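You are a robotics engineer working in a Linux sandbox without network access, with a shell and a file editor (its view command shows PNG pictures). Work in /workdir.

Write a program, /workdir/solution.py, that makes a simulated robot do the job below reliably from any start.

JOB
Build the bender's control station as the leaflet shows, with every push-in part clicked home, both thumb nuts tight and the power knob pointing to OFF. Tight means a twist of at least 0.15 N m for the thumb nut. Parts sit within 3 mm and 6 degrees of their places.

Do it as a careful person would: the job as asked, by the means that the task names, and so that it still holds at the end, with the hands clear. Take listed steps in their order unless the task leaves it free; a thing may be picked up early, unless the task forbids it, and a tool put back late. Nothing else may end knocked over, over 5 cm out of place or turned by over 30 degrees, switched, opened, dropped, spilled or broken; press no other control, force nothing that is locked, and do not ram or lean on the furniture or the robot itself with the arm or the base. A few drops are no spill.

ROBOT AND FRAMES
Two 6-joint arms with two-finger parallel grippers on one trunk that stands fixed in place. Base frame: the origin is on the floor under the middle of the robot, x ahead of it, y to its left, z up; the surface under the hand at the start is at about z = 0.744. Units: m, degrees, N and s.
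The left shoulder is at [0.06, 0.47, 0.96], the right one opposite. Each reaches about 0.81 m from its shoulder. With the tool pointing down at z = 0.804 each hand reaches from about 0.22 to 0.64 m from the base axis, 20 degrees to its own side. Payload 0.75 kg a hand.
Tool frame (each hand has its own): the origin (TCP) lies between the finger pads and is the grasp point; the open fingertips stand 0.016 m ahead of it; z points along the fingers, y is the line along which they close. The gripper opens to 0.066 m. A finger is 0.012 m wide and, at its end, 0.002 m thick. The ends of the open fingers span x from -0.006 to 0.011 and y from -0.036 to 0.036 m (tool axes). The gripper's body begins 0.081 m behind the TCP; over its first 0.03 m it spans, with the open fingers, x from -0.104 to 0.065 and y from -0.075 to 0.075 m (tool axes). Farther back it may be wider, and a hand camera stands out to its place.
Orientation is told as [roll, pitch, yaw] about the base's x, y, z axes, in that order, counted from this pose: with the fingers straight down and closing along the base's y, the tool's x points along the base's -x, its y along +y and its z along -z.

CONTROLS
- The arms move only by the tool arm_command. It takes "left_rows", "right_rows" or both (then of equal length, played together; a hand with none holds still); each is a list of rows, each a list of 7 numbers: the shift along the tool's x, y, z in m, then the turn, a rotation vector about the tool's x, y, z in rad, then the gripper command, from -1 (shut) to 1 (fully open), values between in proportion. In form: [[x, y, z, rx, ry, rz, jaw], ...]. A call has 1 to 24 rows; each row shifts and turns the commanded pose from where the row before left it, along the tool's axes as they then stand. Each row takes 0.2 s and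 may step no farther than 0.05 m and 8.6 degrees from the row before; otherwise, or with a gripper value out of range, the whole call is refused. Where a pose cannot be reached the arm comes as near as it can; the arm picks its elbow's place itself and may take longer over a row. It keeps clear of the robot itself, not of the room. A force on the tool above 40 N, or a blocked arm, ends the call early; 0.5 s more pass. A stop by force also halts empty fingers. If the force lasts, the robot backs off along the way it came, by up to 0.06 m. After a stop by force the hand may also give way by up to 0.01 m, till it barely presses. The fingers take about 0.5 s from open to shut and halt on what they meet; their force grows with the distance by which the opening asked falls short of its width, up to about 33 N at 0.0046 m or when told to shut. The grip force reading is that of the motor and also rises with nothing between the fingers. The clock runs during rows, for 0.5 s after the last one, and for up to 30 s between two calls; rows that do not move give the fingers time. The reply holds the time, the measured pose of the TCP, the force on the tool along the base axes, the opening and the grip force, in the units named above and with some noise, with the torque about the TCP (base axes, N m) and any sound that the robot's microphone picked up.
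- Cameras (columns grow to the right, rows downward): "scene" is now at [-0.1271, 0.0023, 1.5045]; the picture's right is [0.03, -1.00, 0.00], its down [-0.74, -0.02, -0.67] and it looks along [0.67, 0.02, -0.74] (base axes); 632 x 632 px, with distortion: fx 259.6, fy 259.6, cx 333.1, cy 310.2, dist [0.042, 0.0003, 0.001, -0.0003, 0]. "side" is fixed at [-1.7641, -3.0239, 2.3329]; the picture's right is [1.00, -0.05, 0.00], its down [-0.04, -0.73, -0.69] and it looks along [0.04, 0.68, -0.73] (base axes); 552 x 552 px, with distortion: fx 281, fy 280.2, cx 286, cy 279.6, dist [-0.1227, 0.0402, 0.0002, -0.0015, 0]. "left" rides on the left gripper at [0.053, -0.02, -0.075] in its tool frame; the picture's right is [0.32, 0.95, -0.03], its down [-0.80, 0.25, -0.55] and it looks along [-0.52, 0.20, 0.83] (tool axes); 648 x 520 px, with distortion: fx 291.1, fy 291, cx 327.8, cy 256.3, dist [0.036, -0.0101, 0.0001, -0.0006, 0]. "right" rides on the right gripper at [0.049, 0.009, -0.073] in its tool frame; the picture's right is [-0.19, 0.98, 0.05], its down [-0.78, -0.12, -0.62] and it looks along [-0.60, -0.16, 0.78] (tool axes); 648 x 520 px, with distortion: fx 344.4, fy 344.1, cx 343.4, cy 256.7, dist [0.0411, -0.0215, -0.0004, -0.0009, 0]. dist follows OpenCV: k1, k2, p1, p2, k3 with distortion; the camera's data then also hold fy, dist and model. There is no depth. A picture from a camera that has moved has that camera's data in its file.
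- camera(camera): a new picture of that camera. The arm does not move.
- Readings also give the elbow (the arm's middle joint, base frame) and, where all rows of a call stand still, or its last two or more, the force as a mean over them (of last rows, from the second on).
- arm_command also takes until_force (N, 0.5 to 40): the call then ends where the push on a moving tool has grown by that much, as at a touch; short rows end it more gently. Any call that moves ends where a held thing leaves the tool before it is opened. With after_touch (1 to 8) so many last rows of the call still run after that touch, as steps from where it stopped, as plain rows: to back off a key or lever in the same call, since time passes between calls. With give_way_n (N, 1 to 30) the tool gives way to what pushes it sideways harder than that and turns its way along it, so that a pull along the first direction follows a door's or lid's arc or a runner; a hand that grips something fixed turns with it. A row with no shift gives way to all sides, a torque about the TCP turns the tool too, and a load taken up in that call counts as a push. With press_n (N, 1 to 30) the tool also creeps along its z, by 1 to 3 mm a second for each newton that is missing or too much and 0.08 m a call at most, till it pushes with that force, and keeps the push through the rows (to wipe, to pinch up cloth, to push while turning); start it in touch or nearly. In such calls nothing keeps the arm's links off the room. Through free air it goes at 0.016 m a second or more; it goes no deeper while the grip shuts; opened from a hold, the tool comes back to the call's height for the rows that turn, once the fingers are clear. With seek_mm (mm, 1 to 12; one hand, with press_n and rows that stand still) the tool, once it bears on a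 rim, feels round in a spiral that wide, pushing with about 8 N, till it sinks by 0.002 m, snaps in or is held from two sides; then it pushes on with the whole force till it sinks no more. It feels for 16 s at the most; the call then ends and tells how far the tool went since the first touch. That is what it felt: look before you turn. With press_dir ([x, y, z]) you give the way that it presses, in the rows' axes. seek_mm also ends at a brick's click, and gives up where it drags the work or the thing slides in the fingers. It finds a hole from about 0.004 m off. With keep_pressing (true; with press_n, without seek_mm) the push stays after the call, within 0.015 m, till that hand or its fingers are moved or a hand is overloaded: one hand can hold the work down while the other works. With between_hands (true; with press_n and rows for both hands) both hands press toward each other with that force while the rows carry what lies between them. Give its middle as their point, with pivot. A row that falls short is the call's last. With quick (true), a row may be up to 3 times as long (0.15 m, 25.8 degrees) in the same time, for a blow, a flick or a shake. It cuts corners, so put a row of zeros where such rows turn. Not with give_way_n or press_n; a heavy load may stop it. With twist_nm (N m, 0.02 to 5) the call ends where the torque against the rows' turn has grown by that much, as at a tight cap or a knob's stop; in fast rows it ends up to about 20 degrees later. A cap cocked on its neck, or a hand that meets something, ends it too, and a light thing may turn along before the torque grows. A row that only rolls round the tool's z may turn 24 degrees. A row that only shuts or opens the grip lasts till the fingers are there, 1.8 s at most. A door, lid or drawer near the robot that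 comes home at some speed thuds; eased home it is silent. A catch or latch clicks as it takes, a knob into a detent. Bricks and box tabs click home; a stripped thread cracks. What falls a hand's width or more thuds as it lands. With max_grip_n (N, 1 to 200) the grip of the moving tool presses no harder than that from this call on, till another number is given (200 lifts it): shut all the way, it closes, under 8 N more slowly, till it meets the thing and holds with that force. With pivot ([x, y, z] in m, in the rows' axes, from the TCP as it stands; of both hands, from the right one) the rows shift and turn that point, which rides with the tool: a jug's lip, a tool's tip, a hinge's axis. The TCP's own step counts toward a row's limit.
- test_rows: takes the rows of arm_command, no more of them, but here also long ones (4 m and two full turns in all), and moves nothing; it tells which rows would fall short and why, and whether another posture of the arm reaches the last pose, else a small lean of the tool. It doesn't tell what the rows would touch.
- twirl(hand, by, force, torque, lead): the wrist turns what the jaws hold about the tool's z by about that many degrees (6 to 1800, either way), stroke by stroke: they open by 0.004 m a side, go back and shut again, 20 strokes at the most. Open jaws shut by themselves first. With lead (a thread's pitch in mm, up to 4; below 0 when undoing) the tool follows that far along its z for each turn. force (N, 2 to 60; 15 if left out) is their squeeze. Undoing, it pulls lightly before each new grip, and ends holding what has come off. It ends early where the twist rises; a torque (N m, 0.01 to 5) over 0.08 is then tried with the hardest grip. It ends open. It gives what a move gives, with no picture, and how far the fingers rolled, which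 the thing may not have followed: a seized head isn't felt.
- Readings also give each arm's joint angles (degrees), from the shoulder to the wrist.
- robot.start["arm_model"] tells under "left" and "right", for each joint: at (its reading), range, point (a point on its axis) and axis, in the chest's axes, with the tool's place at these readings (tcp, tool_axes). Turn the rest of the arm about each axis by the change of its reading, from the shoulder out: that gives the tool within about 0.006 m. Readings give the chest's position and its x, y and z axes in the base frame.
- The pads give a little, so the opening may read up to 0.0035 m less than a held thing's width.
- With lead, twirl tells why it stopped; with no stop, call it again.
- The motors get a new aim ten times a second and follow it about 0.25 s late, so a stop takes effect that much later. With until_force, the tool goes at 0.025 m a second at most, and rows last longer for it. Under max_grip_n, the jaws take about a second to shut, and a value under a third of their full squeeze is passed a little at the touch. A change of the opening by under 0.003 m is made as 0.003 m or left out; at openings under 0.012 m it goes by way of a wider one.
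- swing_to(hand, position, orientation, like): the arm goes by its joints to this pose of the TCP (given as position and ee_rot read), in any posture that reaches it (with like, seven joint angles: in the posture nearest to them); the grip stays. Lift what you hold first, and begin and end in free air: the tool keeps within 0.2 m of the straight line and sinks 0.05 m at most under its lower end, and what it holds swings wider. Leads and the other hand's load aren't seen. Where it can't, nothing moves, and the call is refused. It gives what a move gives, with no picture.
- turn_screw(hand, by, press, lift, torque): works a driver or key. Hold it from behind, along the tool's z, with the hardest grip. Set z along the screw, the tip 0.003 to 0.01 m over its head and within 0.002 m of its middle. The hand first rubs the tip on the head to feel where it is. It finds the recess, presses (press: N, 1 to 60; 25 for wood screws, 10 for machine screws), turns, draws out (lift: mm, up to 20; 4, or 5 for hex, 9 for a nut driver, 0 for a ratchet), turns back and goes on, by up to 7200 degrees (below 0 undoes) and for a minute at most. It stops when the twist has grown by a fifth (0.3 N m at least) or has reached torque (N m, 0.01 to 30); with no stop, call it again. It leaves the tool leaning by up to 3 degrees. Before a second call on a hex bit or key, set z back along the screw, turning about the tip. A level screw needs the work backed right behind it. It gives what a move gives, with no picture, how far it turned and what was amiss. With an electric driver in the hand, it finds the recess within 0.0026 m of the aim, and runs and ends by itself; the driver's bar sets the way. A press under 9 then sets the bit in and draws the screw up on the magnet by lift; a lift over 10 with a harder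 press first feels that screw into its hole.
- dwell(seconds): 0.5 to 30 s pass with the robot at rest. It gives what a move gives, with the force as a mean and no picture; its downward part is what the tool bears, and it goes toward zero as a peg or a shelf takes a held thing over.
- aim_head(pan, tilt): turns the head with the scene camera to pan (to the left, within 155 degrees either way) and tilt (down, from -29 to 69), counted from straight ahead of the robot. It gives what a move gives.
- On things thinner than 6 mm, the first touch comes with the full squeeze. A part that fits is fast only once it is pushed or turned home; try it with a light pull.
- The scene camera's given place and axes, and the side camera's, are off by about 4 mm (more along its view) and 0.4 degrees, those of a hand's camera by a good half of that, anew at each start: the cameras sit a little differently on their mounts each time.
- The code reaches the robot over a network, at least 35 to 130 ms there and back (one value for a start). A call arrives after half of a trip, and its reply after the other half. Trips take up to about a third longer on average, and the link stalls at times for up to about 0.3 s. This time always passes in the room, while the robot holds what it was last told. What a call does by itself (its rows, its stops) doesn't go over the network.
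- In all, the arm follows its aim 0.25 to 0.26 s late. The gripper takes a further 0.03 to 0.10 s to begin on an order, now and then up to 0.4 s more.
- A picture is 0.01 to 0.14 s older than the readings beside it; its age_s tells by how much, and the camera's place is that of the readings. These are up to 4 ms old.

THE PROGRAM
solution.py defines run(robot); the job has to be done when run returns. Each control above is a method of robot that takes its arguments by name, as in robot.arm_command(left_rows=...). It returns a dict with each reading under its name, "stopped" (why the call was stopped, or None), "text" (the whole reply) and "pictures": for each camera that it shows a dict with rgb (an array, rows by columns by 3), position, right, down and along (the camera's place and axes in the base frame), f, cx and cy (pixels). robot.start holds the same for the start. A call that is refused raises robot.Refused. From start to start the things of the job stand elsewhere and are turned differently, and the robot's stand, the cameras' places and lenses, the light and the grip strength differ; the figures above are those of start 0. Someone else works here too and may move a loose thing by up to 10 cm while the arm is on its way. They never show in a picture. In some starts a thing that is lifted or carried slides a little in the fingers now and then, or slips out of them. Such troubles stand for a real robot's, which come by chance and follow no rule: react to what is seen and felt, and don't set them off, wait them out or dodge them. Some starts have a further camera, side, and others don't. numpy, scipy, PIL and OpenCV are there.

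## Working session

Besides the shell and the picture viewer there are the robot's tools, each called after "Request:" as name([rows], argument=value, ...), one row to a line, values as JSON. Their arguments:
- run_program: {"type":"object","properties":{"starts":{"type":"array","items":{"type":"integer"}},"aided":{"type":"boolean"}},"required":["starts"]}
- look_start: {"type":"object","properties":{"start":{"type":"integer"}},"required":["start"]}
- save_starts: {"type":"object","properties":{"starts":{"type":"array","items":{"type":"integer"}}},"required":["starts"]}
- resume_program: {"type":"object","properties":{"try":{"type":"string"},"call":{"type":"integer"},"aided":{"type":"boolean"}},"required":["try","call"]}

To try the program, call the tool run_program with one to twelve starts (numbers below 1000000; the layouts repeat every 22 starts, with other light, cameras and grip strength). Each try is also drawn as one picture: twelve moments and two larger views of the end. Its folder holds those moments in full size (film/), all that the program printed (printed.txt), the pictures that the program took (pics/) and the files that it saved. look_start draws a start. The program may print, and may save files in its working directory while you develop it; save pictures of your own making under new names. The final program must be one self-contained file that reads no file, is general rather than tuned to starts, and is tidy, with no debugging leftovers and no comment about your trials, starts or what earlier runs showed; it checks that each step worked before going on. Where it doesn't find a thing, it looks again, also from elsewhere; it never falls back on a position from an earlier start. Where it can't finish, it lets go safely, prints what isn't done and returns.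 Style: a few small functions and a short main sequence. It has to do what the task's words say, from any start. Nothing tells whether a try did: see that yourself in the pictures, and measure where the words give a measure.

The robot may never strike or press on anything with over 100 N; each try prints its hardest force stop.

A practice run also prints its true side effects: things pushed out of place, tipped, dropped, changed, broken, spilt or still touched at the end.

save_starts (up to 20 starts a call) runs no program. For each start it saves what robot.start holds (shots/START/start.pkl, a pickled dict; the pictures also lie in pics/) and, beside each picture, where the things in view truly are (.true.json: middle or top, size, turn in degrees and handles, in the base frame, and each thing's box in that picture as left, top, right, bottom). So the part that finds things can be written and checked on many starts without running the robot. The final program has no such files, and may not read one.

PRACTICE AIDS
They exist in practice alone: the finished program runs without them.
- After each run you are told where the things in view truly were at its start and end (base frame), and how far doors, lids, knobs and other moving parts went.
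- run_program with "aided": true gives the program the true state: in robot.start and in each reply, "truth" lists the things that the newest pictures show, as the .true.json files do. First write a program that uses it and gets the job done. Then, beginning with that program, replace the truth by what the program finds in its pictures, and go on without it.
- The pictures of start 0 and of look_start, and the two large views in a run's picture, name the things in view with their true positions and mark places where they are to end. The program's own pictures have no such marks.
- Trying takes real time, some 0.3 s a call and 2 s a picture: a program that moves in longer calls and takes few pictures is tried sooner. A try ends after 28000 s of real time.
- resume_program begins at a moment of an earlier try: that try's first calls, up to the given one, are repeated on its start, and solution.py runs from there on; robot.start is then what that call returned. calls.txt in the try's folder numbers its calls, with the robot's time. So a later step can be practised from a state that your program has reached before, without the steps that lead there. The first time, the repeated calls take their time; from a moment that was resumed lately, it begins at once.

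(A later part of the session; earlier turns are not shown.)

```bash
cd /workdir/src && cat p6_bench.py p7_plan.py
```

```text
# ---------------------------------------------------------------- what is on the table

CRUISE = 135
STANDS = [(290, 25, 0, 0), (270, 30, 40, 0), (260, 35, -45, -35), (250, 35, 60, 35),
          (250, 35, 0, 35), (250, 30, -40, 0), (250, 35, 0, -35), (230, 15, 0, 0)]
NEAR_STANDS = [(230, 0, 0, 0), (220, 5, 70, 20), (220, 5, -70, -20)]


class Thing:
    """A thing that has been seen, with its pose and the parts that are fitted to it."""

    def __init__(self, kind, T, scale):
        self.kind, self.pose, self.scale, self.fitted = kind, T, scale, []

    @property
    def middle(self):
        return apply(self.pose, self.kind.shape.middle * self.scale)

    @property
    def parts(self):
        return [Thing(kind, self.seat(at), self.scale) for kind, at in self.fitted]

    @property
    def fittings(self):
        return [solid for part in self.parts for solid in part.solids]

    @property
    def solids(self):
        return [apply(self.pose, solid * self.scale) for solid in self.kind.shape.solids] + self.fittings

    def seat(self, at):
        return self.pose @ pose(at=np.multiply(at, self.scale))

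    def covers(self, points):
        return abs(apply(inv(self.pose), points)[..., :2] / (120, 60)).max(-1) < self.scale

    def near(self, other):
        return norm((self.middle - other.middle)[:2]) < 18

    def hides(self, view, points):
        eye, *points = apply(inv(self.pose), np.vstack([view.camera[:3, 3], points])) / self.scale
        return self.kind.shape.hides(eye, np.array(points), 3)


class Bench:
    """The arms, and all that is known of the table."""

    def __init__(self, robot):
        self.robot, self.arms = robot, [Arm(robot, side) for side in HANDED]
        self.cal, self.out = Calibration(self.arms), list(self.arms)
        self.leaflet, self.cover, self.base = self.big = [Thing(kind, None, 1) for kind in (LEAFLET_KIND, COVER_KIND, BASE_KIND)]
        self.station, self.loose, self.astray = self.base, [], []
        self.reserved, self.cleared, self.shunned = [], [], []  # floor to keep free, and tool poses in which a step failed
        self.hold = self.last_seen = None

    def rise(self, arm, load=0):
        while arm.tool[2, 3] < self.cal.table + CRUISE + load - 15:
            if not arm.line(shift(z=self.cal.table + CRUISE + load - arm.tool[2, 3]) @ arm.tool):
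                raise Failed(f"the {arm.side} hand is caught")

    def park(self, but=None):
        for arm in [arm for arm in self.out if arm is not but]:
            self.rise(arm)
            arm.swing(leaning(SHOULDER[arm.side] + (225, 0, 50), 0, 0))
            self.out.remove(arm)

    def travel(self, arm, T, load=0):
        """Takes one hand over everything to T, with the other hand out of the way."""
        self.park(arm)
        self.out, lift = [arm], self.cal.table + CRUISE + load - T[2, 3]
        self.rise(arm, load)
        arm.swing(shift(z=max(lift, 0)) @ T, 30 if self.hold else 45)
        if lift > 0 and not arm.line(T):
            raise Failed(f"the {arm.side} arm met something")

    def look_at(self, arm, at, distance, lean=0, spin=0, aside=0):
        """A picture from the nearest pose to the asked one that the arm can take, or None."""
        eye, arm.jaw = arm.mount[:3, 3], WIDE
        for more in range(0, 50, 5):
            T = leaning((0, 0, 0), arm.bearing(at) + aside * DEG, (lean + more) * DEG, spin * DEG)
            gaze, T[:3, 3] = apply(T, unit([14, 0, 15] - eye)), at - apply(T, eye)
            T[:3, 3] -= gaze * max(distance + more, (self.cal.table + CRUISE - T[2, 3]) / max(-gaze[2], 0.3))
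            if slack(arm.joints(T)) > 3 * DEG and T[0, 3] > 200 and abs(T[1, 3] - 100 * T[1, 2]) < 520:
                self.travel(arm, T)
                return arm.look()

    def watch(self, hold):
        """A picture from the side, by the free hand, of a thing that is held over the station."""
        arm, at, station = self.arms[hold.arm is self.arms[0]], hold.pose[:3, 3], self.station
        toward = turn(Z, arm.bearing(at))[:3, 0]
        x, y, _ = at - toward * (212 + max(170 * hold.arm.tool[:3, 2] @ toward, 0))
        self.out, arm.jaw = list(self.arms), WIDE
        arm.swing(leaning((x, y, self.cal.table + CRUISE), arm.bearing(at), 20 * DEG))
        view = arm.look().without(apply(hold.arm.tool, on_fingers(FINGER, hold.arm.opening)))
        seen = locate(view.without(station.fittings + hold.thing.solids), station.kind, station.pose, station.scale, 8, NEARLY)
        dbg(' watch %.2f' % seen[1], off(seen[0], station.pose))  #D
        view.camera = station.pose @ inv(seen[0]) @ view.camera
        return view

    def faces(self, view, points):
        """Whether the view shows each point from near, and well clear of the big things."""
        points = np.reshape(points, (-1, 3))
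        shown = view.shows(view.project(points[:, None] + np.r_[np.eye(3), -np.eye(3)] * 7)).all(1)
        return shown & (norm(points - view.camera[:3, 3], axis=1) < 350) & ~np.any([big.hides(view, points) for big in self.big], 0)

    def find_big(self, things):
        """Finds big things roughly, with the head's camera."""
        self.park()
        for pan, tilt in (0, 46), (18, 52), (-18, 40):
            self.robot.aim_head(pan=pan, tilt=tilt)
            view, scores = View(self.robot.camera(camera="scene")["pictures"]["scene"]), []
            for thing in self.big:
                if thing in things:
                    thing.pose, thing.scale, score = spot(view, thing.kind)
                    scores.append(score)
                    dbg(thing.kind.name, tw(thing.pose), '%.2f %.2f' % (thing.scale, score))  #D
                view = view.without(thing.solids)
            if min(scores) > 0.65:
                return
        raise Failed("the base, the cover or the leaflet is not in sight")

    def measure(self, thing, arms, stands):
        """Looks at a big thing from several sides, which tells its pose and the arms' errors."""
        index, count = self.cal.new_place(thing.pose), 0
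        height = COVER_KIND.seats[0][2] if self.cover is thing is self.station else 0
        for arm, stand in product(sorted(arms, key=lambda arm: arm not in self.out), stands):
            if view := self.look_at(arm, thing.middle, *stand):
                reach = 75 if len(self.cal.sightings[arm]) < 3 or not count else 40
                T, score, information = locate(view, thing.kind, thing.pose, self.cal.scale, reach)
                pre = off(T, thing.pose)  #D
                if score > 0.58 - 0.01 * len(thing.fitted):
                    self.cal.add(view, T, information, index, height)
                    thing.pose, count = self.cal.place(index) @ shift(z=height * self.cal.scale), count + 1
                    self.base.scale = self.cover.scale = self.cal.scale
                dbg(' measure', thing.kind.name, arm.side, stand, 'score %.2f' % score, pre, 'scale %.3f table %.1f' % (self.cal.scale, self.cal.table))  #D
        return count > 0

    def find_closely(self, thing, arms, stands):
        if not self.measure(thing, arms, stands):
            self.find_big([thing])
            if not self.measure(thing, arms, stands):
                raise Failed(f"the {thing.kind.name} is not in sight")

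    def survey(self):
        """Finds the big things, and has both arms learn their errors from them."""
        self.find_big(self.big)
        self.cal.scale = (self.cover.scale + self.base.scale) / 2
        for thing in self.base, self.base, self.cover:
            if arms := [arm for arm in self.arms[::-1] if len(self.cal.sightings[arm]) < 5]:
                self.find_closely(thing, arms, STANDS)
        self.find_closely(self.cover, self.arms, NEAR_STANDS)

    def missing(self):
        known = [thing.kind for thing in self.loose + self.base.parts + self.cover.parts]
        return [kind for kind in PARTS if known.count(kind) < len(kind.seats)]

    def floored(self, view, on_station=False):
        """The view, set to look for parts that lie on the table or on the station."""
        view.level = self.cal.table + on_station * (66 if self.station is self.cover else 13) * self.cal.scale
        view.floor = self.station.covers if on_station else on_table
        return view

    def find_parts(self, needed=None):
        """Looks over the table from several sides, first where a part was lost, until none is missing."""
        cells = np.array(list(product(range(215, 780, 45), range(-540, 541, 45), [self.cal.table + 15])))
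        cells = cells[~self.base.covers(cells) & ~self.cover.covers(cells)]
        nearness = np.exp(-(norm(cells[:, None] - cells, axis=2) / 90) ** 2)
        rounds = [] if self.last_seen is None else [(2 * (norm((cells - self.last_seen)[:, :2], axis=1) < 150), 0.5)]
        seen, busy, views = np.zeros(len(cells)), np.zeros(len(cells)), []
        for wanted, least in rounds + [(1.5, 0.5), (3, 0.47), (4, 0.44)]:
            while self.missing() and (lack := (wanted + 2 * busy - seen).clip(0, 1)).any():
                k = np.argmax(lack * (nearness @ lack).clip(0, 5) * [1 + (self.arms[int(at[1] < 0)] in self.out) for at in cells])
                arm, aside = self.arms[int(cells[k, 1] < 0)], (0, 35, -35)[len(views) % 3]
                seen += nearness[k] ** 2 / 2
                if view := self.look_at(arm, cells[k], 215, 10, 0, aside) or self.look_at(arm, cells[k], 215, -20, aside):
                    views.append(copy(self.floored(view)))
                    seen += self.faces(view, cells)
                    for _, at in self.patches(view, self.loose):
                        busy[norm(cells - at, axis=1).argmin()] = 1
            if self.missing():  #D
                dbg('search', len(views), 'views', [k.name for k in self.missing()][:3]); keep('search', self, views)  #D
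            self.recognise(views, least)
            if self.missing() and (rounds or needed):
                self.search_station(least + 0.02)
        if needed and needed not in [thing.kind for thing in self.loose]:
            raise Hopeless(f"no {needed.name} is to be found")

    def search_station(self, least):
        """Looks for parts that have fallen on the station."""
        views = [self.look_at(arm, self.station.middle + (0, y, 0), 170, 5, spin, aside)
                 for arm in self.arms for y, spin, aside in ((-60, 0, 30), (0, 40, 0), (0, -40, 0), (60, 0, -30))]
        dbg('station search'); keep('station', self, [v for v in views if v])  #D
        self.recognise([self.floored(view, True) for view in views if view], least, self.near_seats())

    def near_seats(self):
        """The missing parts as they would stand in their empty seats or beside them."""
        station, sides = self.station, [(0, 0, 1), (0, 0, 7), *ring(44, 3, n=8)]
        return [Thing(kind, station.seat(np.add(at, side)), station.scale) for kind in self.missing()
                for at, side in product(kind.seats, sides) if (kind, at) not in station.fitted and (kind in INNER) == (station is self.base)]

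    def patches(self, view, known):
        """Each patch in the view that might be a missing part: the kinds that have its hue, and its place."""
        known = known + self.station.parts + (self.big if view.floor is on_table else [])
        return [([kind for kind in self.missing() if kind.hue == hue], at)
                for hue in sorted({kind.hue for kind in self.missing()}) for at in blobs(view, hue)
                if self.faces(view, at)[0] and not any(thing.hides(view, view.cast(view.project(at), view.level))[0] for thing in known)]

    def guesses(self, view, kinds, at):
        """The kinds' parts at about that place, each in each way of lying, with how well they fit."""
        scale = self.cal.scale
        for kind in kinds:
            for rest in kind.rests:
                x, y, _ = view.cast(view.project(at), Thing(kind, kind.lying(rest, 0, (0, 0, view.level), scale), scale).middle[2])[0]
                yaws = np.arange(0, 360 / (kind.turns if abs(rest[2, 2]) > 0.99 else 1), 15) * DEG
                for T in slide(view, kind, [kind.lying(rest, yaw, (x, y, view.level), scale) for yaw in yaws], scale, 16)[:1]:
                    T, score = match(view, kind, T, scale, 2)
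                    if score > 0.45:
                        yield score, Thing(kind, T, scale)

    def recognise(self, views, least, likely=()):
        """Adds the missing parts that explain the patches best in all the views together. Works on copies, to save memory."""
        guessed, scores = [], {part: [] for part in likely}
        for view in map(copy, views):
            for kinds, at in self.patches(view, self.loose + [part for score, part in guessed if score > 0.76]):
                guessed += self.guesses(view, kinds, at)
        for _, part in sorted(guessed, key=lambda guess: -guess[0]):
            if sum(part.near(other) and part.kind is other.kind and part.pose[2, :3] @ other.pose[2, :3] > 0.99 for other in scores) < 2:
                scores[part] = []
        for blur, view, part in product((6, 4, 2), views, scores):
            if view.floor is not on_table and self.faces(view, part.middle)[0]:
                part.pose = refine(view, part.kind.shape, part.pose, part.scale, (blur, blur), PROPPED)[0]
        for view in map(copy, views):
            for part in scores:
                if self.faces(view, part.middle)[0]:
                    scores[part].append(match(view, part.kind, part.pose, part.scale, 5)[1])
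        rating = {part: np.mean(sorted(its)[len(its) // 4:] + [0.35]) - 0.04 * (tilt_of(part.pose) > 0.3) for part, its in scores.items()}
        for part in sorted(rating, key=rating.get, reverse=True):
            if not any(map(part.near, self.loose)) and rating[part] > .42: dbg('  cand %.2f' % rating[part], part.kind.name, part.middle.round(), 'tilt %.0f' % (tilt_of(part.pose) / DEG), len(scores[part]), part.kind in self.missing())  #D
            if rating[part] > least and part.kind in self.missing() and not any(map(part.near, self.loose)):
                self.loose.append(part)

    def check(self, view, thing, solids=()):
        """Corrects a thing's pose by a close view; one that is not there is given up for lost."""
        eye = view.camera[:3, 3]
        if thing in self.big:
            view = view.without(list(solids) + thing.fittings)
            T, score, _ = locate(view, thing.kind, thing.pose, thing.scale, 12, LEVEL)
            if score < 0.68:
                near = [thing.pose @ flat(x, y, 0, yaw * DEG) for x, y, yaw in product(range(-24, 25, 8), range(-24, 25, 8), (-5, 0, 5))]
                for guess in slide(view, thing.kind, near, thing.scale, 12)[:5]:
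                    T, score = max((T, score), locate(view, thing.kind, guess, thing.scale, 6, LEVEL)[:2], key=lambda fit: fit[1])
        else:
            nearer = [other for other in self.loose + self.station.parts if norm(other.middle - eye) < norm(thing.middle - eye)]
            view = self.floored(view, self.station.covers(thing.middle)).without([solid for other in nearer for solid in other.solids])
            T, score = match(view, thing.kind, match(view, thing.kind, thing.pose, thing.scale, 20)[0], thing.scale, 2)
            for rival, part in self.guesses(view, [thing.kind], Thing(thing.kind, T, thing.scale).middle):
                if rival > score + 0.06:
                    T, score = part.pose, rival - 0.06
        dbg(' check', thing.kind.name, '%.2f' % score, off(T, thing.pose)); snap('check', view, [(thing.kind.shape, T, thing.scale)], thing.kind.name, thing.pose)  #D
        if score < (0.52 if thing in self.big else 0.42):
            self.lose(thing)
        thing.pose = T

    def lose(self, thing):
        self.last_seen = thing.middle
        if thing in self.loose:
            self.loose.remove(thing)
        else:
            self.astray.append(thing)
        raise Failed(f"the {thing.kind.name} is not where it was")


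# ---------------------------------------------------------------- planning

REGRASP, ELBOW_ROOM = 60, box(305, 185, 0, 9)


class Relief:
    """How high things stand over each millimetre of the table, with several margins round them."""

    def __init__(self, solids, table, shunned=()):
        self.table, self.shunned, self.maps = table, shunned, {margin: np.zeros((1600, 1100), np.uint8) for margin in (1, 3, 7, 14)}
        for solid in sorted(solids, key=lambda solid: solid[:, 2].max()):
            outline = cv2.convexHull((solid[:, :2] + (0, 800)).round().astype(np.int32))
            height = int(np.clip(round(solid[:, 2].max() - table), 0, 255))
            for margin, heights in self.maps.items():
                cv2.polylines(cv2.fillConvexPoly(heights, outline, height), [outline], True, height, 2 * margin)

    def clearance(self, points, margin):
        x, y = (points[..., 0] + 0.5).clip(0, 1099).astype(int), (points[..., 1] + 800.5).clip(0, 1599).astype(int)
        return (points[..., 2] - self.table - self.maps[margin][y, x]).min(-1)

    def strain(self, arm, tools, openings, lenient=False):
        """How awkward each tool pose is; endless where it is out of reach or the hand would hit something."""
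        lean = 180 - tilt_of(tools) / DEG
        above = shift(z=np.maximum(self.table + CRUISE - tools[:, 2, 3], 35)) @ tools
        room = np.minimum(slack(arm.joints(tools)), slack(arm.joints(above)) + 2 * DEG) / DEG
        cost = np.where((room > 2 - 3 * lenient) & (lean < 62 + 5 * lenient), 0.4 * lean + (lean - 25).clip(0) + 1.5 * (14 - room).clip(0), np.inf)
        for T in self.shunned:
            cost += 60 * (norm((tools - T)[:, :3, 3], axis=1) < 25) * (1 - norm((tools - T)[:, :3, :3], axis=(1, 2)) / 2).clip(0)
        index = np.flatnonzero(cost < np.inf)
        fingers = np.concatenate([(FINGER_POINTS + np.outer(openings[index] / 2, (0, 1, 0))[:, None]) * (1, side, 1) for side in (1, -1)], 1)
        fingers, body = apply(tools[index], fingers), apply(tools[index], arm.body)
        for points, margin, gap, price in ((fingers, 1, 1.2, np.inf), (fingers, 3, 1.2, 25), (fingers, 7, 1.2, 8),
                                           (body, 3 if lenient else 7, 0 if lenient else 4, np.inf), (body, 14, 12, 15)):
            cost[index] += np.where(self.clearance(points, margin) < gap, price, 0)
        return cost

    def free_spots(self):
        """Places spread over the table where a part can be set down with room round it."""
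        room = cv2.distanceTransform(np.uint8(self.maps[1] == 0), cv2.DIST_L2, 5)[::5, ::5]
        y, x = np.indices(room.shape) * 5 - np.array([800, 0])[:, None, None]
        spots = {np.argmax(np.minimum(room, 60) - np.hypot(x - u, y - v) / 2) for u in (270, 370, 470, 570) for v in range(-420, 421, 70)}
        return [np.array([x.flat[k], y.flat[k], self.table]) for k in sorted(spots) if room.flat[k] > 42]


def relief_of(bench, without, more=()):
    things = [thing for thing in [bench.cover, bench.base] + bench.loose if thing not in without]
    leaflet = [apply(bench.leaflet.pose, solid * bench.leaflet.scale) for solid in LEAFLET_ROOM]
    return Relief([solid for thing in things for solid in thing.solids] + leaflet + SURROUNDINGS + list(more), bench.cal.table, bench.shunned)


def spots_for(bench, thing):
    return relief_of(bench, [thing], bench.reserved + bench.cleared + [apply(bench.station.pose, ELBOW_ROOM)]).free_spots()


def free_poses(bench, thing, T):
    """Poses on the free spots for a part that keeps the tilt of T."""
    return [thing.kind.lying(pose(T[:3, :3]), yaw * DEG, at, thing.scale) for at in spots_for(bench, thing) for yaw in range(0, 360, 30)]


def grasp_costs(bench, relief, kind, T, seating=False, askew=True):
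    """What each grasp on a thing at T costs, by arm, by alike turn and by grasp."""
    costs = []
    for arm in bench.arms:
        tools, widths, poor = kind.grasps(arm, round(bench.cal.scale, 2))
        tools = T @ tools
        cost = np.where((abs(tools[:, 2, 1]) < 0.2) & (askew | (poor < ASKEW)), poor, np.inf)
        if seating:
            cost += seating_cost(kind, tools)
        some = cost < np.inf
        cost[some] += relief.strain(arm, tools[some], widths[some] + (5 if seating else 10))
        costs.append(cost.reshape(kind.turns, -1))
    return np.array(costs)


def seating_cost(kind, tools):
    """Parts are pushed home with the hand nearly upright; a nut needs it quite upright."""
    lean = 180 - tilt_of(tools) / DEG
    if kind is COVER_KIND:
        return 0 * lean
    return np.where(lean < (3 if kind is NUT_KIND else 39), 4 * (lean - 20).clip(0), np.inf)


def plan(bench, thing, seat=None):
    """The first carry on a thing's best way to the seat, or to a free spot: cost, arm, grasp, width, and its poses at a stop."""
    if bench.station.covers(thing.middle) and tilt_of(thing.pose) > 0.15:
        return plan_rescue(bench, thing)
    kind, relief, scale = thing.kind, relief_of(bench, [thing]), bench.cal.scale
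    tools, widths, _ = kind.grasps(bench.arms[0], round(scale, 2))
    here = grasp_costs(bench, relief, kind, thing.pose)
    onward, first, stops = np.full(here[:, 0].shape, np.inf), np.full(here[:, 0].shape, -1), []
    if seat is not None:
        onward = grasp_costs(bench, relief, kind, seat, seating=True, askew=False).min(1)
    if kind in PARTS and here.min() < np.inf and (here + onward[:, None]).min() > here.min() + REGRASP + 20:
        spots = spots_for(bench, thing)
        rests = kind.rests if tilt_of(thing.pose) > 0.3 else kind.rests[:1]
        stops = [kind.lying(rest, yaw * DEG, at, scale) for rest in rests if rest[2, 2] > -0.5 for at in spots
                 for yaw in range(0, 360 // (kind.turns if rest[2, 2] > 0.99 else 1), 30)]
        handy = np.tile(here.min((0, 1)) < here.min() + 30, kind.turns)
        there = np.array([grasp_costs(bench, relief, kind, T, askew=handy).min(1) + norm(T[:3, 3] - thing.middle) / 60 for T in stops])
        for _ in range(3):
            rest_of_way = (there + onward).min((1, 2)) + REGRASP if seat is not None else 200 * tilt_of(np.array(stops))
            by_stop = there + rest_of_way[:, None, None]
            first, onward = np.where(by_stop.min(0) < onward, by_stop.argmin(0), first), np.minimum(by_stop.min(0), onward)
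    total = here + onward[:, None]
    side, turned, grasp = np.unravel_index(total.argmin(), total.shape)
    if total.min() == np.inf and tilt_of(thing.pose) > 0.3:
        return plan_rescue(bench, thing)
    index, stop = turned * total.shape[2] + grasp, first[side, grasp]
    return total.min(), bench.arms[side], tools[index], widths[index], [] if stop < 0 else list(kind.alike(stops[stop]))


def plan_rescue(bench, thing, stretch=False):
    """A rough grasp across a part that has fallen awkwardly or far off, to take it to a free spot as it lies."""
    relief, corners = relief_of(bench, [thing]), np.vstack(thing.solids)
    raised, yaw, lean, roll = np.mgrid[-6:13:2, 0:360:15, -66:67:6, -30:31:15].reshape(4, -1)
    tools = pose(at=thing.middle) @ flat(0, 0, raised, yaw * DEG) @ turn(Y, lean * DEG) @ turn(X, roll * DEG) @ DOWN @ shift(-4, 0, -10 - 3 * stretch)
    widths = np.ptp(corners @ tools[:, :3, 1].T, axis=0) + 2
    between = relief.clearance(apply(tools, np.vstack([on_fingers(FINGER[:4], gap) for gap in range(0, 25, 6)]).reshape(-1, 3)), 1)
    poor = np.where(between > 2, 500 + 3 * widths + 3 * abs(raised + 3) + 2 * abs(roll), np.inf)
    costs = np.array([relief.strain(arm, tools, widths + 10, stretch) for arm in bench.arms]) + poor
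    side, index = np.unravel_index(costs.argmin(), costs.shape)
    return costs.min(), bench.arms[side], inv(thing.pose) @ tools[index], widths[index], free_poses(bench, thing, thing.pose)


def next_carry(bench, things, seat=None):
    """The best first carry for one of the things; where none can be gripped, one that takes a neighbour away."""
    (cost, *carry), thing = min(((plan(bench, thing, seat), thing) for thing in things), key=lambda option: option[0][0])
    if cost < np.inf:
        return thing, *carry
    inward = thing.middle + 40 * unit(min((at - thing.middle for at in SHOULDER.values()), key=norm))
    bench.cleared = [rod(260, 0, TABLE + 30, *inward[:2])]
    for other in sorted(bench.loose, key=lambda other: norm(other.middle - inward)):
        if other is not thing and norm(other.middle - inward) < 140:
            cost, *carry = plan(bench, other)
            if cost < np.inf:
                return other, *carry
    cost, *carry = plan_rescue(bench, thing, stretch=True)
    if cost == np.inf:
        raise Failed(f"the {thing.kind.name} cannot be reached")
    return thing, *carry


def handy_places(station):
    """Priced places where both hands reach the station; none if it stands well already."""
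    if norm(station.pose[:2, 3] - (335, 0)) < 62 and abs(wrap(yaw_of(station.pose) + np.pi / 2)) < 30 * DEG:
        return []
    return [(flat(x, y, station.pose[2, 3], -np.pi / 2), (x + abs(y)) / 2) for x, y in product((315, 335, 355), (-35, 0, 35))]


def nearer_places(thing):
    """Priced places a little way off, the cheaper the nearer they are to an easy reach."""
    places = [shift(*at) @ thing.pose @ turn(Z, yaw * DEG) for at in ring(140, 0, n=12) for yaw in (-15, 15)]
    return [(T, abs(min(norm((T[:3, 3] - at)[:2]) for at in SHOULDER.values()) - 450)) for T in places]


def plan_drag(bench, thing, goals):
    """The best way to pull a big thing to one of the priced goals: goal, floor swept, parts in the way, arm, grasp, width."""
    moved, options = [thing, bench.base] if thing is bench.station else [thing], []
    others = np.vstack([apply(big.pose, big.kind.shape.points * big.scale) for big in bench.big if big not in moved])
    for goal, price in goals:
        way = blend(thing.pose, goal, np.linspace(0, 1, 7))
        swept = list(apply(way, box(260, 140, 0, 9) * thing.scale)) + [apply(goal, ELBOW_ROOM)]
        floor = Relief(swept, bench.cal.table)
        in_way = [part for part in bench.loose if floor.clearance(np.vstack(part.solids), 7) < -4]
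        relief = relief_of(bench, in_way + moved)
        costs = np.max([grasp_costs(bench, relief, thing.kind, T) for T in way], 0).reshape(2, -1)
        side, grasp = np.unravel_index(costs.argmin(), costs.shape)
        tools, widths, _ = thing.kind.grasps(bench.arms[side], round(thing.scale, 2))
        price += costs.min() + 20 * len(in_way) + 200 * (floor.clearance(others, 1) < -4)
        options.append((price, goal, swept, in_way, bench.arms[side], tools[grasp], widths[grasp]))
    cost, *best = min(options, key=lambda option: option[0])
    if cost == np.inf:
        raise Failed(f"the {thing.kind.name} cannot be reached")
    return best
```

```bash
cd /workdir/src && cat p3_vis.py p8_skills.py
```

```text
# ---------------------------------------------------------------- fitting shapes to pictures

PAD, TABLE = 80, 744.0
# How far a fit may stray from its guess, along and about the three axes.
ANYWHERE, LEVEL, ON_TABLE = (20, 20, 20, 0.1, 0.1, 0.1), (5, 5, 0.4, 0.003, 0.003, 0.1), (10, 10, 0.01, 1e-4, 1e-4, 0.1)
HELD_FAST, SLID = (0.7, 0.4, 0.03, 1e-3, 1e-3, 0.015), (2, 0.4, 1.5, 0.004, 0.004, 0.015)
NEARLY, EXACTLY = (1.5, 1.5, 1.5, 0.004, 0.004, 0.004), (0.15, 0.15, 0.03, 1e-3, 1e-3, 1e-3)
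PROPPED = (1.5, 1.5, 1.5, 0.1, 0.1, 0.1)


def on_table(points):
    return (abs(points[..., 0] - 535) < 365) & (abs(points[..., 1]) < 600)


class View:
    """One picture, with its camera's place, and the floor on which things are looked for in it."""

    level, floor = TABLE, staticmethod(on_table)

    def __init__(self, picture):
        self.rgb, self.lens = picture["rgb"], np.array(picture["dist"], float)
        self.focal, self.centre = np.array([picture["f"], picture["fy"]]), np.array([picture["cx"], picture["cy"]])
        axes = Rotation.from_matrix(np.transpose([picture["right"], picture["down"], picture["along"]]))
        self.told = self.camera = pose(axes.as_matrix(), np.multiply(picture["position"], 1000))
        self.clear = np.zeros(self.rgb.shape[:2], np.uint8)
        self.clear[3:-3, 3:-3] = 1

    def project(self, points):
        p = apply(inv(self.camera), points)
        x, y = (p[..., k] / np.maximum(p[..., 2], 5) for k in (0, 1))
        k1, k2, p1, p2, _ = self.lens
        r2 = np.minimum(x * x + y * y, 2.2)
        radial = 1 + k1 * r2 + k2 * r2 * r2
        return np.stack([x * radial + 2 * p1 * x * y + p2 * (r2 + 2 * x * x),
                         y * radial + 2 * p2 * x * y + p1 * (r2 + 2 * y * y)], -1) * self.focal + self.centre

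    def rays(self, pixels):
        matrix = np.array([[self.focal[0], 0, self.centre[0]], [0, self.focal[1], self.centre[1]], [0, 0, 1]])
        xy = cv2.undistortPoints(np.array(pixels, float).reshape(-1, 1, 2), matrix, self.lens)[:, 0]
        return unit(np.c_[xy, np.ones(len(xy))]) @ self.camera[:3, :3].T

    def cast(self, pixels, z):
        """Where the pixels' rays meet the height z."""
        rays = self.rays(pixels)
        return self.camera[:3, 3] + rays * (z - self.camera[2, 3]) / np.minimum(rays[:, 2:], -1e-3)

    def paint(self, mask, solids, value=1, rim=0):
        for solid in solids:
            outline = cv2.convexHull((self.project(solid).clip(-9e3, 9e3) * 16).astype(np.int32))
            cv2.fillConvexPoly(mask, outline, value, shift=4)
            if rim:
                cv2.polylines(mask, [outline], True, value, 2 * rim, shift=4)
        return mask

    def without(self, solids):
        """The same view, blind where the solids are."""
        view = copy(self)
        view.image, view.hues, view.edge_maps = self.image, self.hues, self.edge_maps
        view.clear = self.paint(self.clear.copy(), solids, 0, rim=2)
        return view

    def shows(self, pixels):
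        x, y = np.moveaxis(pixels.round().clip(0, np.subtract(self.clear.shape[::-1], 1)).astype(int), -1, 0)
        return self.clear[y, x] > 0

    def edges(self, shape, T, scale, most=2000):
        """The edge points in view, their pixels, normals in the picture and weights, and their share of all."""
        index = shape.visible((inv(T) @ self.camera)[:3, 3] / scale, most)
        shown = self.shows(self.project(apply(T, shape.points[index] * scale)))
        index = index[shown]
        points = shape.points[index] * scale
        pixels = self.project(apply(T, points))
        run = self.project(apply(T, points + shape.runs[index] * 0.1)) - pixels
        return points, pixels, unit(run)[:, ::-1] * [-1, 1], np.minimum(norm(run, axis=1) * 10 / 3, 1), len(index) / max(len(shown), 1)

    def profiles(self, pixels, normals, reach):
        """Offsets along the normals, and how the picture changes there."""
        steps, total = np.arange(-reach - 1, reach + 1.1, 0.5), 0
        for aside in (-1, 0, 1):
            at = ((pixels + aside * normals[:, ::-1] * [1, -1])[:, None] + steps[:, None] * normals[:, None]).astype(np.float32)
            total = total + cv2.remap(self.image, at, None, cv2.INTER_CUBIC, borderMode=cv2.BORDER_REPLICATE) / 3
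        return steps[1:-1], total[:, 2:] - total[:, :-2]

    def outline(self, shape, T, scale):
        """A window of the picture, and in it the masks of the shape and of a band round it."""
        solids = [apply(T, solid * scale) for solid in shape.solids]
        pixels = self.project(np.vstack(solids))
        (x0, y0), (x1, y1) = np.clip([pixels.min(0) - 6, pixels.max(0) + 7], 0, self.clear.shape[::-1]).astype(int)
        window = np.s_[min(y0, y1 - 1) if y1 else 0:max(y1, 1), min(x0, x1 - 1) if x1 else 0:max(x1, 1)]
        inside = self.paint(np.zeros_like(self.clear), solids)[window]
        band = cv2.dilate(inside, np.ones((9, 9))) - inside
        return window, inside * self.clear[window], band * self.clear[window]

    def contrast(self, kind, T, scale):
        """How much more of the kind's hue there is in its outline than round it."""
        window, inside, band = self.outline(kind.shape, T, scale)
        weights = inside / (inside.sum() + 1) - band / (band.sum() + 1)
        return max((self.hues[kind.hue][window] * weights).sum(), 0.6 * (self.hues["any"][window] * weights).sum())

    @cached_property
    def image(self):
        return cv2.GaussianBlur(np.sqrt(self.rgb.astype(np.float32) + 10) * 22, (0, 0), 0.7)

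    @cached_property
    def edge_maps(self):
        """How strong the edges are, for eight directions."""
        gx, gy = cv2.Sobel(self.image, -1, 1, 0) / 8, cv2.Sobel(self.image, -1, 0, 1) / 8
        xx, xy, yy = (gx * gx).sum(2), (gx * gy).sum(2), (gy * gy).sum(2)
        strength = (xx + yy) / (xx + yy + 36 + cv2.GaussianBlur(xx + yy, (0, 0), 2))
        angle = np.arctan2(2 * xy, xx - yy) / 2
        return [np.pad(cv2.GaussianBlur(strength * (np.cos(angle - k * np.pi / 8) ** 6 - 0.15), (0, 0), 1.2) * self.clear, PAD)
                for k in range(8)]

    @cached_property
    def hues(self):
        """For each hue, how far each pixel has it; the floor's colour is the yardstick."""
        light = 2 * np.log(self.image)
        small = cv2.blur(light, (8, 8))[4::8, 4::8]
        pixels = np.indices(small.shape[:2]).reshape(2, -1).T[:, ::-1] * 8 + 4
        bare = (self.floor(self.cast(pixels, self.level)) & self.shows(pixels)).reshape(small.shape[:2])
        usual = np.median(small[bare] if bare.any() else small[0], 0)
        bare = np.float32(bare & ((small - usual).std(2) < 0.06) & (abs(small - usual).max(2) < 0.7))
        ground = (cv2.GaussianBlur(small * bare[..., None], (0, 0), 5) + 1e-3 * usual) / (cv2.GaussianBlur(bare, (0, 0), 5) + 1e-3)[..., None]
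        red, green, blue = np.moveaxis(light - cv2.resize(ground, light.shape[1::-1]), 2, 0)
        greenish, warm = ramp(np.minimum(green - red + 0.05, green - blue), 0.13, 0.28), ramp(red - blue, 0.38, 0.62)
        reddish, dim = ramp(red - 2 * green + blue, 0.2, 0.5), ramp(-green, 0.35, 0.7)
        untinted, plain = ramp(red - blue, 0.08, 0.18), (1 - greenish) * (1 - ramp(red - blue, 0.45, 0.7))
        bright = np.maximum(ramp(green, 0.2, 0.4), ramp(np.float32(self.rgb[..., 0]), 230, 242) * ramp(red, 0.06, 0.15))
        shadow = ramp(blue - red, -0.1, 0.05) * (self.floor is on_table)
        return {"green": greenish, "red": warm * reddish, "amber": warm * (1 - reddish), "any": np.max([untinted, dim, greenish], 0),
                "white": plain * (1 - dim) * np.maximum(untinted, bright), "black": plain * dim * (1 - shadow)}


def ramp(value, low, high):
    return np.clip((value - low) / (high - low), 0, 1)


def nearest_peaks(steps, slope, blur):
    """For each profile the offset of the likeliest edge, and a weight from 0 to 1."""
    a, b, c = slope[:, :-2], slope[:, 1:-1], slope[:, 2:]
    offset = steps[1:-1] + 0.25 * np.clip((a - c) / (a - 2 * b + c - 1e-6), -1, 1)
    weight = ((b > a) & (b >= c)) * b * b / (b * b + 100) * np.exp(-0.5 * (offset / blur) ** 2)
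    best = np.arange(len(b)), weight.argmax(1)
    return offset[best], weight[best]


def refine(view, shape, T, scale, blurs=(3, 3, 2, 2, 1.5, 1.5, 1, 1, 1), doubt=ANYWHERE, frame=np.eye(4)):
    """Pulls the shape's edges onto the picture's: the pose, the share of edges found, and its information."""
    axes = np.kron(np.eye(2), (inv(frame) @ T)[:3, :3])
    first, hold = T, axes.T @ np.diag(np.power(doubt, -2.0)) @ axes
    for blur in blurs:
        points, pixels, normals, length, _ = view.edges(shape, T, scale)
        if len(points) < 12:
            return first, 0, hold
        steps, slope = view.profiles(pixels, normals, int(2.5 * blur + 1))
        offset, found = nearest_peaks(steps, norm(slope, axis=2), blur)
        J = ((view.project(apply(T @ nudge(np.eye(6) * 1e-4), points)) - pixels) * normals).sum(2) / 1e-4
        weighted = J * found * length / blur**2
        information = weighted @ J.T + hold
        T = T @ nudge(np.linalg.solve(information, weighted @ offset + hold @ twist(inv(T) @ first)))
    return T, found @ length / length.sum(), information


def slide(view, kind, poses, scale, reach, level=True):
    """Slides each pose's outline over the picture, on its level or round the camera; gives the best spots, best first."""
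    hue, size, results = np.pad(view.hues[kind.hue], PAD), 2 * reach + 1, []
    for T in poses:
        _, pixels, normals, length, share = view.edges(kind.shape, T, scale, 200)
        if share < 0.08:
            continue
        (rows, columns), inside, band = view.outline(kind.shape, T, scale)
        patch = hue[rows.start + PAD - reach:rows.stop + PAD + reach, columns.start + PAD - reach:columns.stop + PAD + reach]
        votes = 0.3 * cv2.matchTemplate(patch, np.float32(inside / (inside.sum() + 1) - band / (band.sum() + 1)), cv2.TM_CCORR)
        bins = np.round(np.arctan2(normals[:, 1], normals[:, 0]) * 8 / np.pi).astype(int) % 8
        for (x, y), k, weight in zip((pixels.round().astype(int) + PAD - reach).tolist(), bins, (length / length.sum()).tolist()):
            votes += weight * view.edge_maps[k][y:y + size, x:x + size]
        middle, eye = apply(T, kind.shape.middle * scale), view.camera[:3, 3]
        move = np.array(np.unravel_index(votes.argmax(), votes.shape))[::-1] - reach
        ray = view.rays(view.project(middle) + move)[0]
        along = pose(at=eye + ray * (middle[2] - eye[2]) / min(ray[2], -1e-3) - middle)
        around = nudge(np.r_[eye, np.cross(unit(middle - eye), ray)]) @ pose(at=-eye)
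        results.append((votes.max() * min(share + 0.2, 1), (along if level else around) @ T))
    return [T for _, T in sorted(results, key=lambda r: -r[0])]


def spot(view, kind):
    """Searches the head camera's whole picture for a big thing: its pose, its scale and how well it fits."""
    poses = [flat(x, y, TABLE, yaw * DEG) for x in range(320, 900, 130) for y in range(-455, 500, 130) for yaw in range(-170, 0, 10)]
    poses, fits = [T for T in slide(view, kind, poses, 1.02, 30) if on_table(T[:3, 3])][:10], []
    for scale in np.arange(0.9, 1.16, 0.05):
        for T in slide(view, kind, [T @ turn(Z, yaw * DEG) for T in poses for yaw in (-4, 0, 4)], scale, 12)[:3]:
            T, score, _ = refine(view, kind.shape, T, scale, (2, 1.5, 1, 1), ON_TABLE)
            fits.append((T, scale, score + view.contrast(kind, T, scale) / 2))
    return max(fits, key=lambda fit: fit[2])


def variants(view, T, count):
    """Poses like T, a little nearer or farther and a little turned."""
    spread = range(-count, count + 1)
    return [pose(at=(T - view.camera)[:3, 3] * 0.033 * far) @ T @ turn(Z, 3 * DEG * yaw) for far in spread for yaw in spread]


def locate(view, kind, T, scale, reach, doubt=ANYWHERE):
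    """Fits a big thing that is within about reach pixels of where it is expected."""
    near = [T]
    if reach > 20:
        rough = [guess for level in (True, False) for guess in slide(view, kind, variants(view, T, reach // 20), scale, reach, level)[:1]]
        near = [variant for guess in rough for variant in variants(view, guess, reach // 25)]
    guesses = [T] + slide(view, kind, near, scale, min(reach, 12))[:4]
    return max((refine(view, kind.shape, T, scale, (4, 3, 3, 3, 2, 2, 2, 1.5, 1.5, 1, 1, 1), doubt) for T in guesses), key=lambda fit: fit[1])


def match(view, kind, T, scale, reach):
    """Fits a part that lies on the view's floor within reach pixels of T: its pose and how well it fits."""
    doubt, share = (ON_TABLE, 0.5) if view.floor is on_table else (PROPPED, 0.25)
    for T in slide(view, kind, [T], scale, reach):
        T, score, _ = refine(view, kind.shape, T, scale, (2, 1.5, 1, 1), doubt)
        return T, (1 - share) * score + share * view.contrast(kind, T, scale)
    return T, 0


def blobs(view, hue):
    """The places over the floor where the picture has a patch of the hue that could be a part."""
    mask = cv2.morphologyEx(np.uint8(view.hues[hue] * view.clear > 0.6), cv2.MORPH_OPEN, np.ones((5, 5)))
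    depth, places = cv2.distanceTransform(cv2.morphologyEx(mask, cv2.MORPH_CLOSE, np.ones((7, 7))), cv2.DIST_L2, 3), []
    while depth.max() > 4:
        row, column = np.unravel_index(depth.argmax(), depth.shape)
        at = view.cast((column, row), view.level + 15)[0]
        grain = norm(at - view.camera[:3, 3]) / view.focal[0]
        if view.floor(at) and grain < 1.2 and 3.5 < depth.max() * grain < 30:
            places.append(at)
        cv2.circle(depth, (int(column), int(row)), int(max(26 / grain, 2 * depth.max())), 0, -1)
    return places


def finger_offset(view, tool, opening):
    """How far the camera sits from its told place on the hand, from where it sees the fingers."""
    share = np.linspace(0, 1, 14)[:, None, None]
    points, ahead = (on_fingers(FINGER_EDGES[:, 0] * (1 - s) + FINGER_EDGES[:, 1] * s, opening).reshape(-1, 3)
                     for s in (share, share + 1e-3))
    outward, offset = np.repeat([[-1, 1], [1, -1]], len(points) // 2, 0), np.zeros(3)
    for reach in (36, 30, 20, 12, 8, 5, 3, 3):
        pixels = view.project(apply(tool, points - offset))
        normals = unit(view.project(apply(tool, ahead - offset)) - pixels)[:, ::-1] * outward
        steps, slope = view.profiles(pixels, normals, reach)
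        miss, weight = nearest_peaks(steps, slope.mean(2).clip(0) / 5, reach)
        J = ((view.project(apply(tool, points - offset - 0.01 * np.eye(3)[:, None])) - pixels) * normals).sum(2) / 0.01
        step = np.zeros(3)
        for _ in range(5):
            weighted = J * weight * view.shows(pixels) / (1 + ((miss - step @ J) * 6 / reach) ** 2)
            step = np.linalg.solve(weighted @ J.T + np.eye(3) / 6, weighted @ miss - offset / 6)
        offset += step
    return offset



# ---------------------------------------------------------------- handling


class Hold:
    """A thing in a hand."""

    def __init__(self, bench, arm, thing):
        self.bench, self.arm, self.thing, self.width = bench, arm, thing, arm.opening + 1.3
        self.origin, self.held = thing.pose, inv(arm.tool) @ thing.pose
        self.held[1, 3] -= apply(self.held, thing.kind.grip * thing.scale)[1]

    @property
    def pose(self):
        return self.arm.tool @ self.held

    def tool_for(self, T):
        return T @ inv(self.held)

    def feel(self):
        if self.arm.opening < 6:
            self.thing.pose, self.bench.hold = self.pose, None
            self.bench.lose(self.thing)

    def look(self):
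        """Sees how the thing sits in the fingers now."""
        self.feel()
        view, thing = self.arm.look(), self.thing
        guess = view.tool @ self.held
        fast = refine(view, thing.kind.shape, guess, thing.scale, (3, 2, 1.5, 1, 1), HELD_FAST, view.tool)
        slid = max((refine(view, thing.kind.shape, shift(z=-drop) @ guess, thing.scale, (5, 4, 3, 3, 2, 2, 1.5, 1, 1), SLID, view.tool)
                    for drop in (-3, 0, 3, 6, 9)), key=lambda fit: fit[1])
        T = (slid if slid[1] > fast[1] + 0.15 else fast)[0]
        dbg(' held', thing.kind.name, '%.2f %.2f' % (fast[1], slid[1]), 'SLID' * (T is slid[0]), off(inv(view.tool) @ fast[0], self.held)[[0, 1, 5]], off(inv(view.tool) @ slid[0], self.held), '%.1f' % self.arm.opening); snap('held', view, [(thing.kind.shape, T, thing.scale)], thing.kind.name, guess)  #D
        self.held, thing.pose = inv(view.tool) @ T, T
        return view

    def gauge(self):
        """Sees the station and the thing. One camera hardly tells how low and how straight it hangs, so the other hand looks too."""
        thing, near, fits = self.thing, self.look(), []
        self.bench.check(near, self.bench.station, thing.solids)
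        side = self.bench.watch(self)
        grip = pose(near.tool[:3, :3], apply(thing.pose, thing.kind.grip * thing.scale))
        for depth, pitch in product(np.arange(-6, 6.1, 0.75), range(-16, 17, 4)):
            T = pose(at=unit((grip - near.camera)[:3, 3]) * depth) @ grip @ turn(Y, pitch * DEG) @ inv(grip) @ thing.pose
            T, score, _ = refine(near, thing.kind.shape, T, thing.scale, (3, 2, 1.5), HELD_FAST, near.tool)
            score += 2 * refine(side, thing.kind.shape, T, thing.scale, (1, 1), EXACTLY)[1]
            fits.append((score - abs(pitch) / 60 - abs(depth) / 100, T))
        was = thing.pose  #D
        thing.pose = max(fits, key=lambda fit: fit[0])[1]
        self.held = inv(near.tool) @ thing.pose
        dbg(' gauge', off(inv(near.tool) @ thing.pose, inv(near.tool) @ was)[[0, 2, 4]], '%.2f' % max(f[0] for f in fits)); snap('watch', side, [(thing.kind.shape, thing.pose, thing.scale), (self.bench.station.kind.shape, self.bench.station.pose, thing.scale)], thing.kind.name, was)  #D

    def best_of(self, poses, extra=0):
        """Of poses for the thing, the one that is easiest for the hand."""
        tools = self.tool_for(np.array(poses))
        cost = relief_of(self.bench, [self.thing]).strain(self.arm, shift(z=3) @ tools, np.full(len(tools), self.width + 4), lenient=True)
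        cost = cost + 300 * abs(tools[:, 2, 1]) + extra
        if cost.min() == np.inf:
            raise Failed(f"the {self.thing.kind.name} sits badly in the hand")
        return poses[cost.argmin()]

    def carry(self, T):
        hang = self.arm.tool[2, 3] - apply(self.pose, self.thing.kind.shape.corners * self.thing.scale)[:, 2].min()
        self.bench.travel(self.arm, self.tool_for(T), max(hang - 20, 0))
        self.feel()

    def lower(self, T, heights, touching=False):
        self.arm.follow(self.arm.joints(self.tool_for(shift(z=heights) @ T)), touching)
        self.feel()
        return (self.pose - T)[:3, 3]

    def land(self, T):
        """Comes down on T until the thing touches or has sunk in. The shoulder sticks most, so it alone moves at the end."""
        arm = self.arm
        above, q = arm.joints(self.tool_for(shift(z=[12, 0]) @ T))
        arc = jacobian(arm.side, q + arm.errors[:6], self.held[:3, 3])[:3] @ LIFTER
        self.lower(T, [24, 22, 20, 18])
        for _ in range(5):
            arm.follow([above, *np.linspace(above, q + 4 * LIFTER / arc[2], 6)])
            miss = (self.pose - T)[:3, 3]
            if arm.force[2] > TOUCH:
                dbg('  land early', _, miss, arm.force)  #D
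                return -miss[2]
            if norm(miss - arc * miss[2] / arc[2]) < 0.7:
                break
        free = min(arm.force[2], 3)
        for heights in [2.5, 1, -0.5, -2, -3.5], [-5, -6.5], [-8, -9.5]:
            arm.follow(q + np.outer(heights, LIFTER) / arc[2], touching=True)
            sunk = (T - self.pose)[2, 3]
            if sunk > 2.5 or arm.force[2] > free + 3.5:
                break
        e = (self.pose - T)[:3, 3]; dbg('  land', _, (miss - arc * miss[2] / arc[2])[:2], '%.1f' % miss[2], '->', (e - arc * e[2] / arc[2])[:2], 'sunk %.1f' % sunk, heights[-1], free, arm.force)  #D
        self.feel()
        return sunk

    def press(self, force):
        done = self.arm.bear(self.arm.tool, self.held[:3, 3], force, rest=2)
        self.feel()
        return done

    def release(self, gap):
        self.arm.relax()
        self.thing.pose, self.bench.hold = self.pose, None
        self.arm.grip(self.width + gap)
        self.arm.line(self.arm.tool @ shift(z=-50), 10)


def reach_for(bench, thing, arm, grasp, width):
    """Sets the open fingers round the thing, after a close look at it."""
    arm.jaw, expected = width + 12, thing.pose
    bench.travel(arm, thing.pose @ grasp @ shift(z=-50))
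    bench.check(arm.look(), thing)
    goal = thing.pose @ grasp
    if norm(twist(inv(goal) @ expected @ grasp) / (6, 6, 6, 0.35, 0.35, 0.35)) > 1:
        raise Failed(f"the {thing.kind.name} has moved")
    for back in 28, 18, 9, 3, 0:
        arm.line(goal @ shift(z=-back), 5)
    for _ in range(3):
        if (abs(twist(inv(goal) @ arm.tool)[:3]) > (1, 2, 1)).any():
            arm.follow(arm.joints(goal @ shift(z=[-7, -7, -4, -2, 0])))
    dbg(' grip', tw(inv(goal) @ arm.tool), arm.force)  #D
    if norm((goal - arm.tool)[:3, 3]) > 7:
        raise Failed(f"the hand does not get to the {thing.kind.name}")


def pick(bench, thing, arm, grasp, width):
    reach_for(bench, thing, arm, grasp, width)
    arm.grip(0, max_grip_n=200)
    dbg(' gripped %.1f of %.1f' % (arm.opening, width), tw(inv(thing.pose @ grasp) @ arm.tool), 'N', arm.robot.last[arm.side + '_gripper_force'])  #D
    if not 0.4 * width + 1 < arm.opening < width + 3:
        bench.lose(thing)
    bench.hold = Hold(bench, arm, thing)
    return bench.hold


def set_down(hold, poses):
    bench, thing = hold.bench, hold.thing
    T = hold.best_of(poses)
    hold.carry(shift(z=30) @ T)
    hold.look()
    for heights in [22, 16], [12, 8], [6, 4]:
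        hold.lower(T, heights)
    for height in range(1, -12, -3):
        hold.lower(T, [height + 1.5, height], touching=True)
        if hold.arm.force[2] > 4.5:
            break
    dbg(' put', off(hold.pose, T), hold.arm.force)  #D
    hold.release(12)
    thing.pose = T
    bench.check(hold.arm.look(), thing)


def spiral(count):
    k = np.arange(count)
    return shift(0.4 * np.sqrt(k) * np.cos(2.4 * k), 0.4 * np.sqrt(k) * np.sin(2.4 * k))


def hover(hold, at):
    """Brings the thing over its seat and looks at both; gives the pose in which it is to sit."""
    station, kind = hold.bench.station, hold.thing.kind
    poses = kind.alike(station.seat(at))
    wound = HANDED[hold.arm.side] * hold.arm.joints(hold.tool_for(poses))[:, 5] / DEG
    seat = inv(station.pose) @ hold.best_of(poses, 5 * abs(wound + 135) * (kind is NUT_KIND))
    hold.carry(station.pose @ seat @ shift(z=kind.rim + 26))
    if kind is COVER_KIND:
        hold.look()
    else:
        hold.gauge()
    return station.pose @ seat


def bear_down(hold, seat, rim):
    """Presses ever harder until the part clicks, or turns out to be on the rim; tells whether it is home."""
    arm, heights = hold.arm, []
    for force in range(4, 37, 4):
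        done = hold.press(force)
        *aside, height = (hold.pose - seat)[:3, 3]
        heights.append(height)
        dbg('  press', force, off(hold.pose, seat)[:3], arm.force)  #D
        missed = height > rim - 1.5 and (norm(aside) > 3.5 or (force >= 16 and height > heights[-3] - 0.6))
        if arm.clicked or missed or not done or arm.force[2] > 32:
            break
    if arm.clicked or height > 2.5:
        return arm.clicked
    arm.relax()
    hold.gauge()
    return norm(twist(inv(seat) @ hold.pose) / (3, 3, 1, 0.1, 0.1, 0.1)) < 1


def push_in(hold, at):
    """Feels the part into its seat and presses it home."""
    rim = hold.thing.kind.rim * hold.thing.scale
    for offset in spiral(6):
        seat, hold.arm.clicked = hover(hold, at), False
        if hold.land(offset @ seat @ shift(z=rim)) > -2.5 and bear_down(hold, seat, rim):
            return hold.release(6)
    raise Failed(f"the {hold.thing.kind.name} does not go in")


def put_cover_on(hold, at):
    seat = hover(hold, at)
    for offset in spiral(10):
        if hold.land(offset @ seat @ shift(z=COVER_KIND.rim + 1)) > 2.5:
            hold.lower(seat, [6, 4, 2, 0, -2, -4], touching=True)
            hold.look()
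            dbg('  cover', off(hold.pose, seat), hold.arm.force)  #D
            if (hold.pose - seat)[2, 3] < 2 and tilt_of(hold.pose) < DEG:
                return hold.release(12)
    raise Failed("the cover does not go on")


def start_nut(hold, at):
    """Turns the nut on its stud until a light pull shows that the thread has caught."""
    arm, seat = hold.arm, hover(hold, at)
    for offset in spiral(6):
        hold.lower(seat, [30, 33, 36])
        free = arm.force[2]
        hold.land(offset @ seat @ shift(z=NUT_KIND.rim))
        for angle in np.arange(0, 271, 45) * DEG:
            T = flat(*hold.pose[:3, 3], yaw_of(seat) - angle)
            arm.bear(hold.tool_for(T), hold.held[:3, 3], 2, rows=6)
            dbg('  thread', tw(inv(seat) @ hold.pose), arm.force, arm.torque)  #D
        low = hold.pose
        for height in range(4, 21, 2):
            rise = hold.lower(low, [height - 1, height], touching=True)[2]
            held_back = arm.force[2] < free - 2.5
            dbg('  pull', height, '%.1f' % rise, free, arm.force)  #D
            if held_back or rise > 4:
                break
        if held_back or rise <= 4:
            return hold.release(12)
    raise Failed("the thumb nut does not catch its thread")


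def grip_nut(arm, angle, force):
    """Takes a new grip with the wrist rolled back. The hand stays where the nut has drawn it, which centres it."""
    arm.relax()
    arm.grip(36)
    arm.roll(angle)
    arm.grip(0, max_grip_n=force)


def turn_nut(arm, angle, **options):
    done = arm.opening > 18 and arm.roll(angle, 15 * DEG, **options)
    if arm.opening < 18:
        raise Failed("the fingers have missed the thumb nut")
    return done


def wrench(arm, idle):
    """Turns on in small steps; tells whether the nut stood firm against well over the twist asked for."""
    grip_nut(arm, -60 * DEG, 200)
    twists = [0]
    for angle in np.arange(-58, -20, 2) * DEG:
        turn_nut(arm, angle)
        twists.append(arm.torque - idle)
        dbg('  wrench %.1f' % (arm.q[5] / DEG), arm.torque, arm.force, '%.1f' % arm.opening)  #D
        if min(twists[-2:]) > 0.31 or min(twists[-6:]) > 0.21:
            return True
    return False


def tighten(bench, at):
    """Runs the nut down its stud stroke by stroke; tells whether it is tight."""
    station, idle = bench.station, [0.03]
    top = apply(station.seat(at), (0, 0, 22))
    arm = max(bench.arms, key=lambda arm: slack(arm.joints(leaning(top, arm.bearing(top), 0))))
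    reach_for(bench, station, arm, inv(station.pose) @ leaning(top, arm.bearing(top), 0, -135 * DEG), 26)
    for stroke in range(14):
        grip_nut(arm, -135 * DEG, 24)
        p = tw(inv(station.seat(at)) @ arm.tool @ DOWN)[:3]; w = arm.opening  #D
        free = turn_nut(arm, 135 * DEG, twist_nm=0.12)
        dbg('  stroke', p, tw(inv(station.seat(at)) @ arm.tool @ DOWN)[:3], '%.0f' % (arm.q[5] / DEG), arm.torque, arm.force, '%.1f %.1f' % (w, arm.opening))  #D
        if stroke and norm(arm.tool[:3, 3] - top) > 3.5:
            break
        if free and arm.torque < 0.1:
            idle.append(arm.torque)
        elif wrench(arm, np.median(idle)):
            return True
    return False
```

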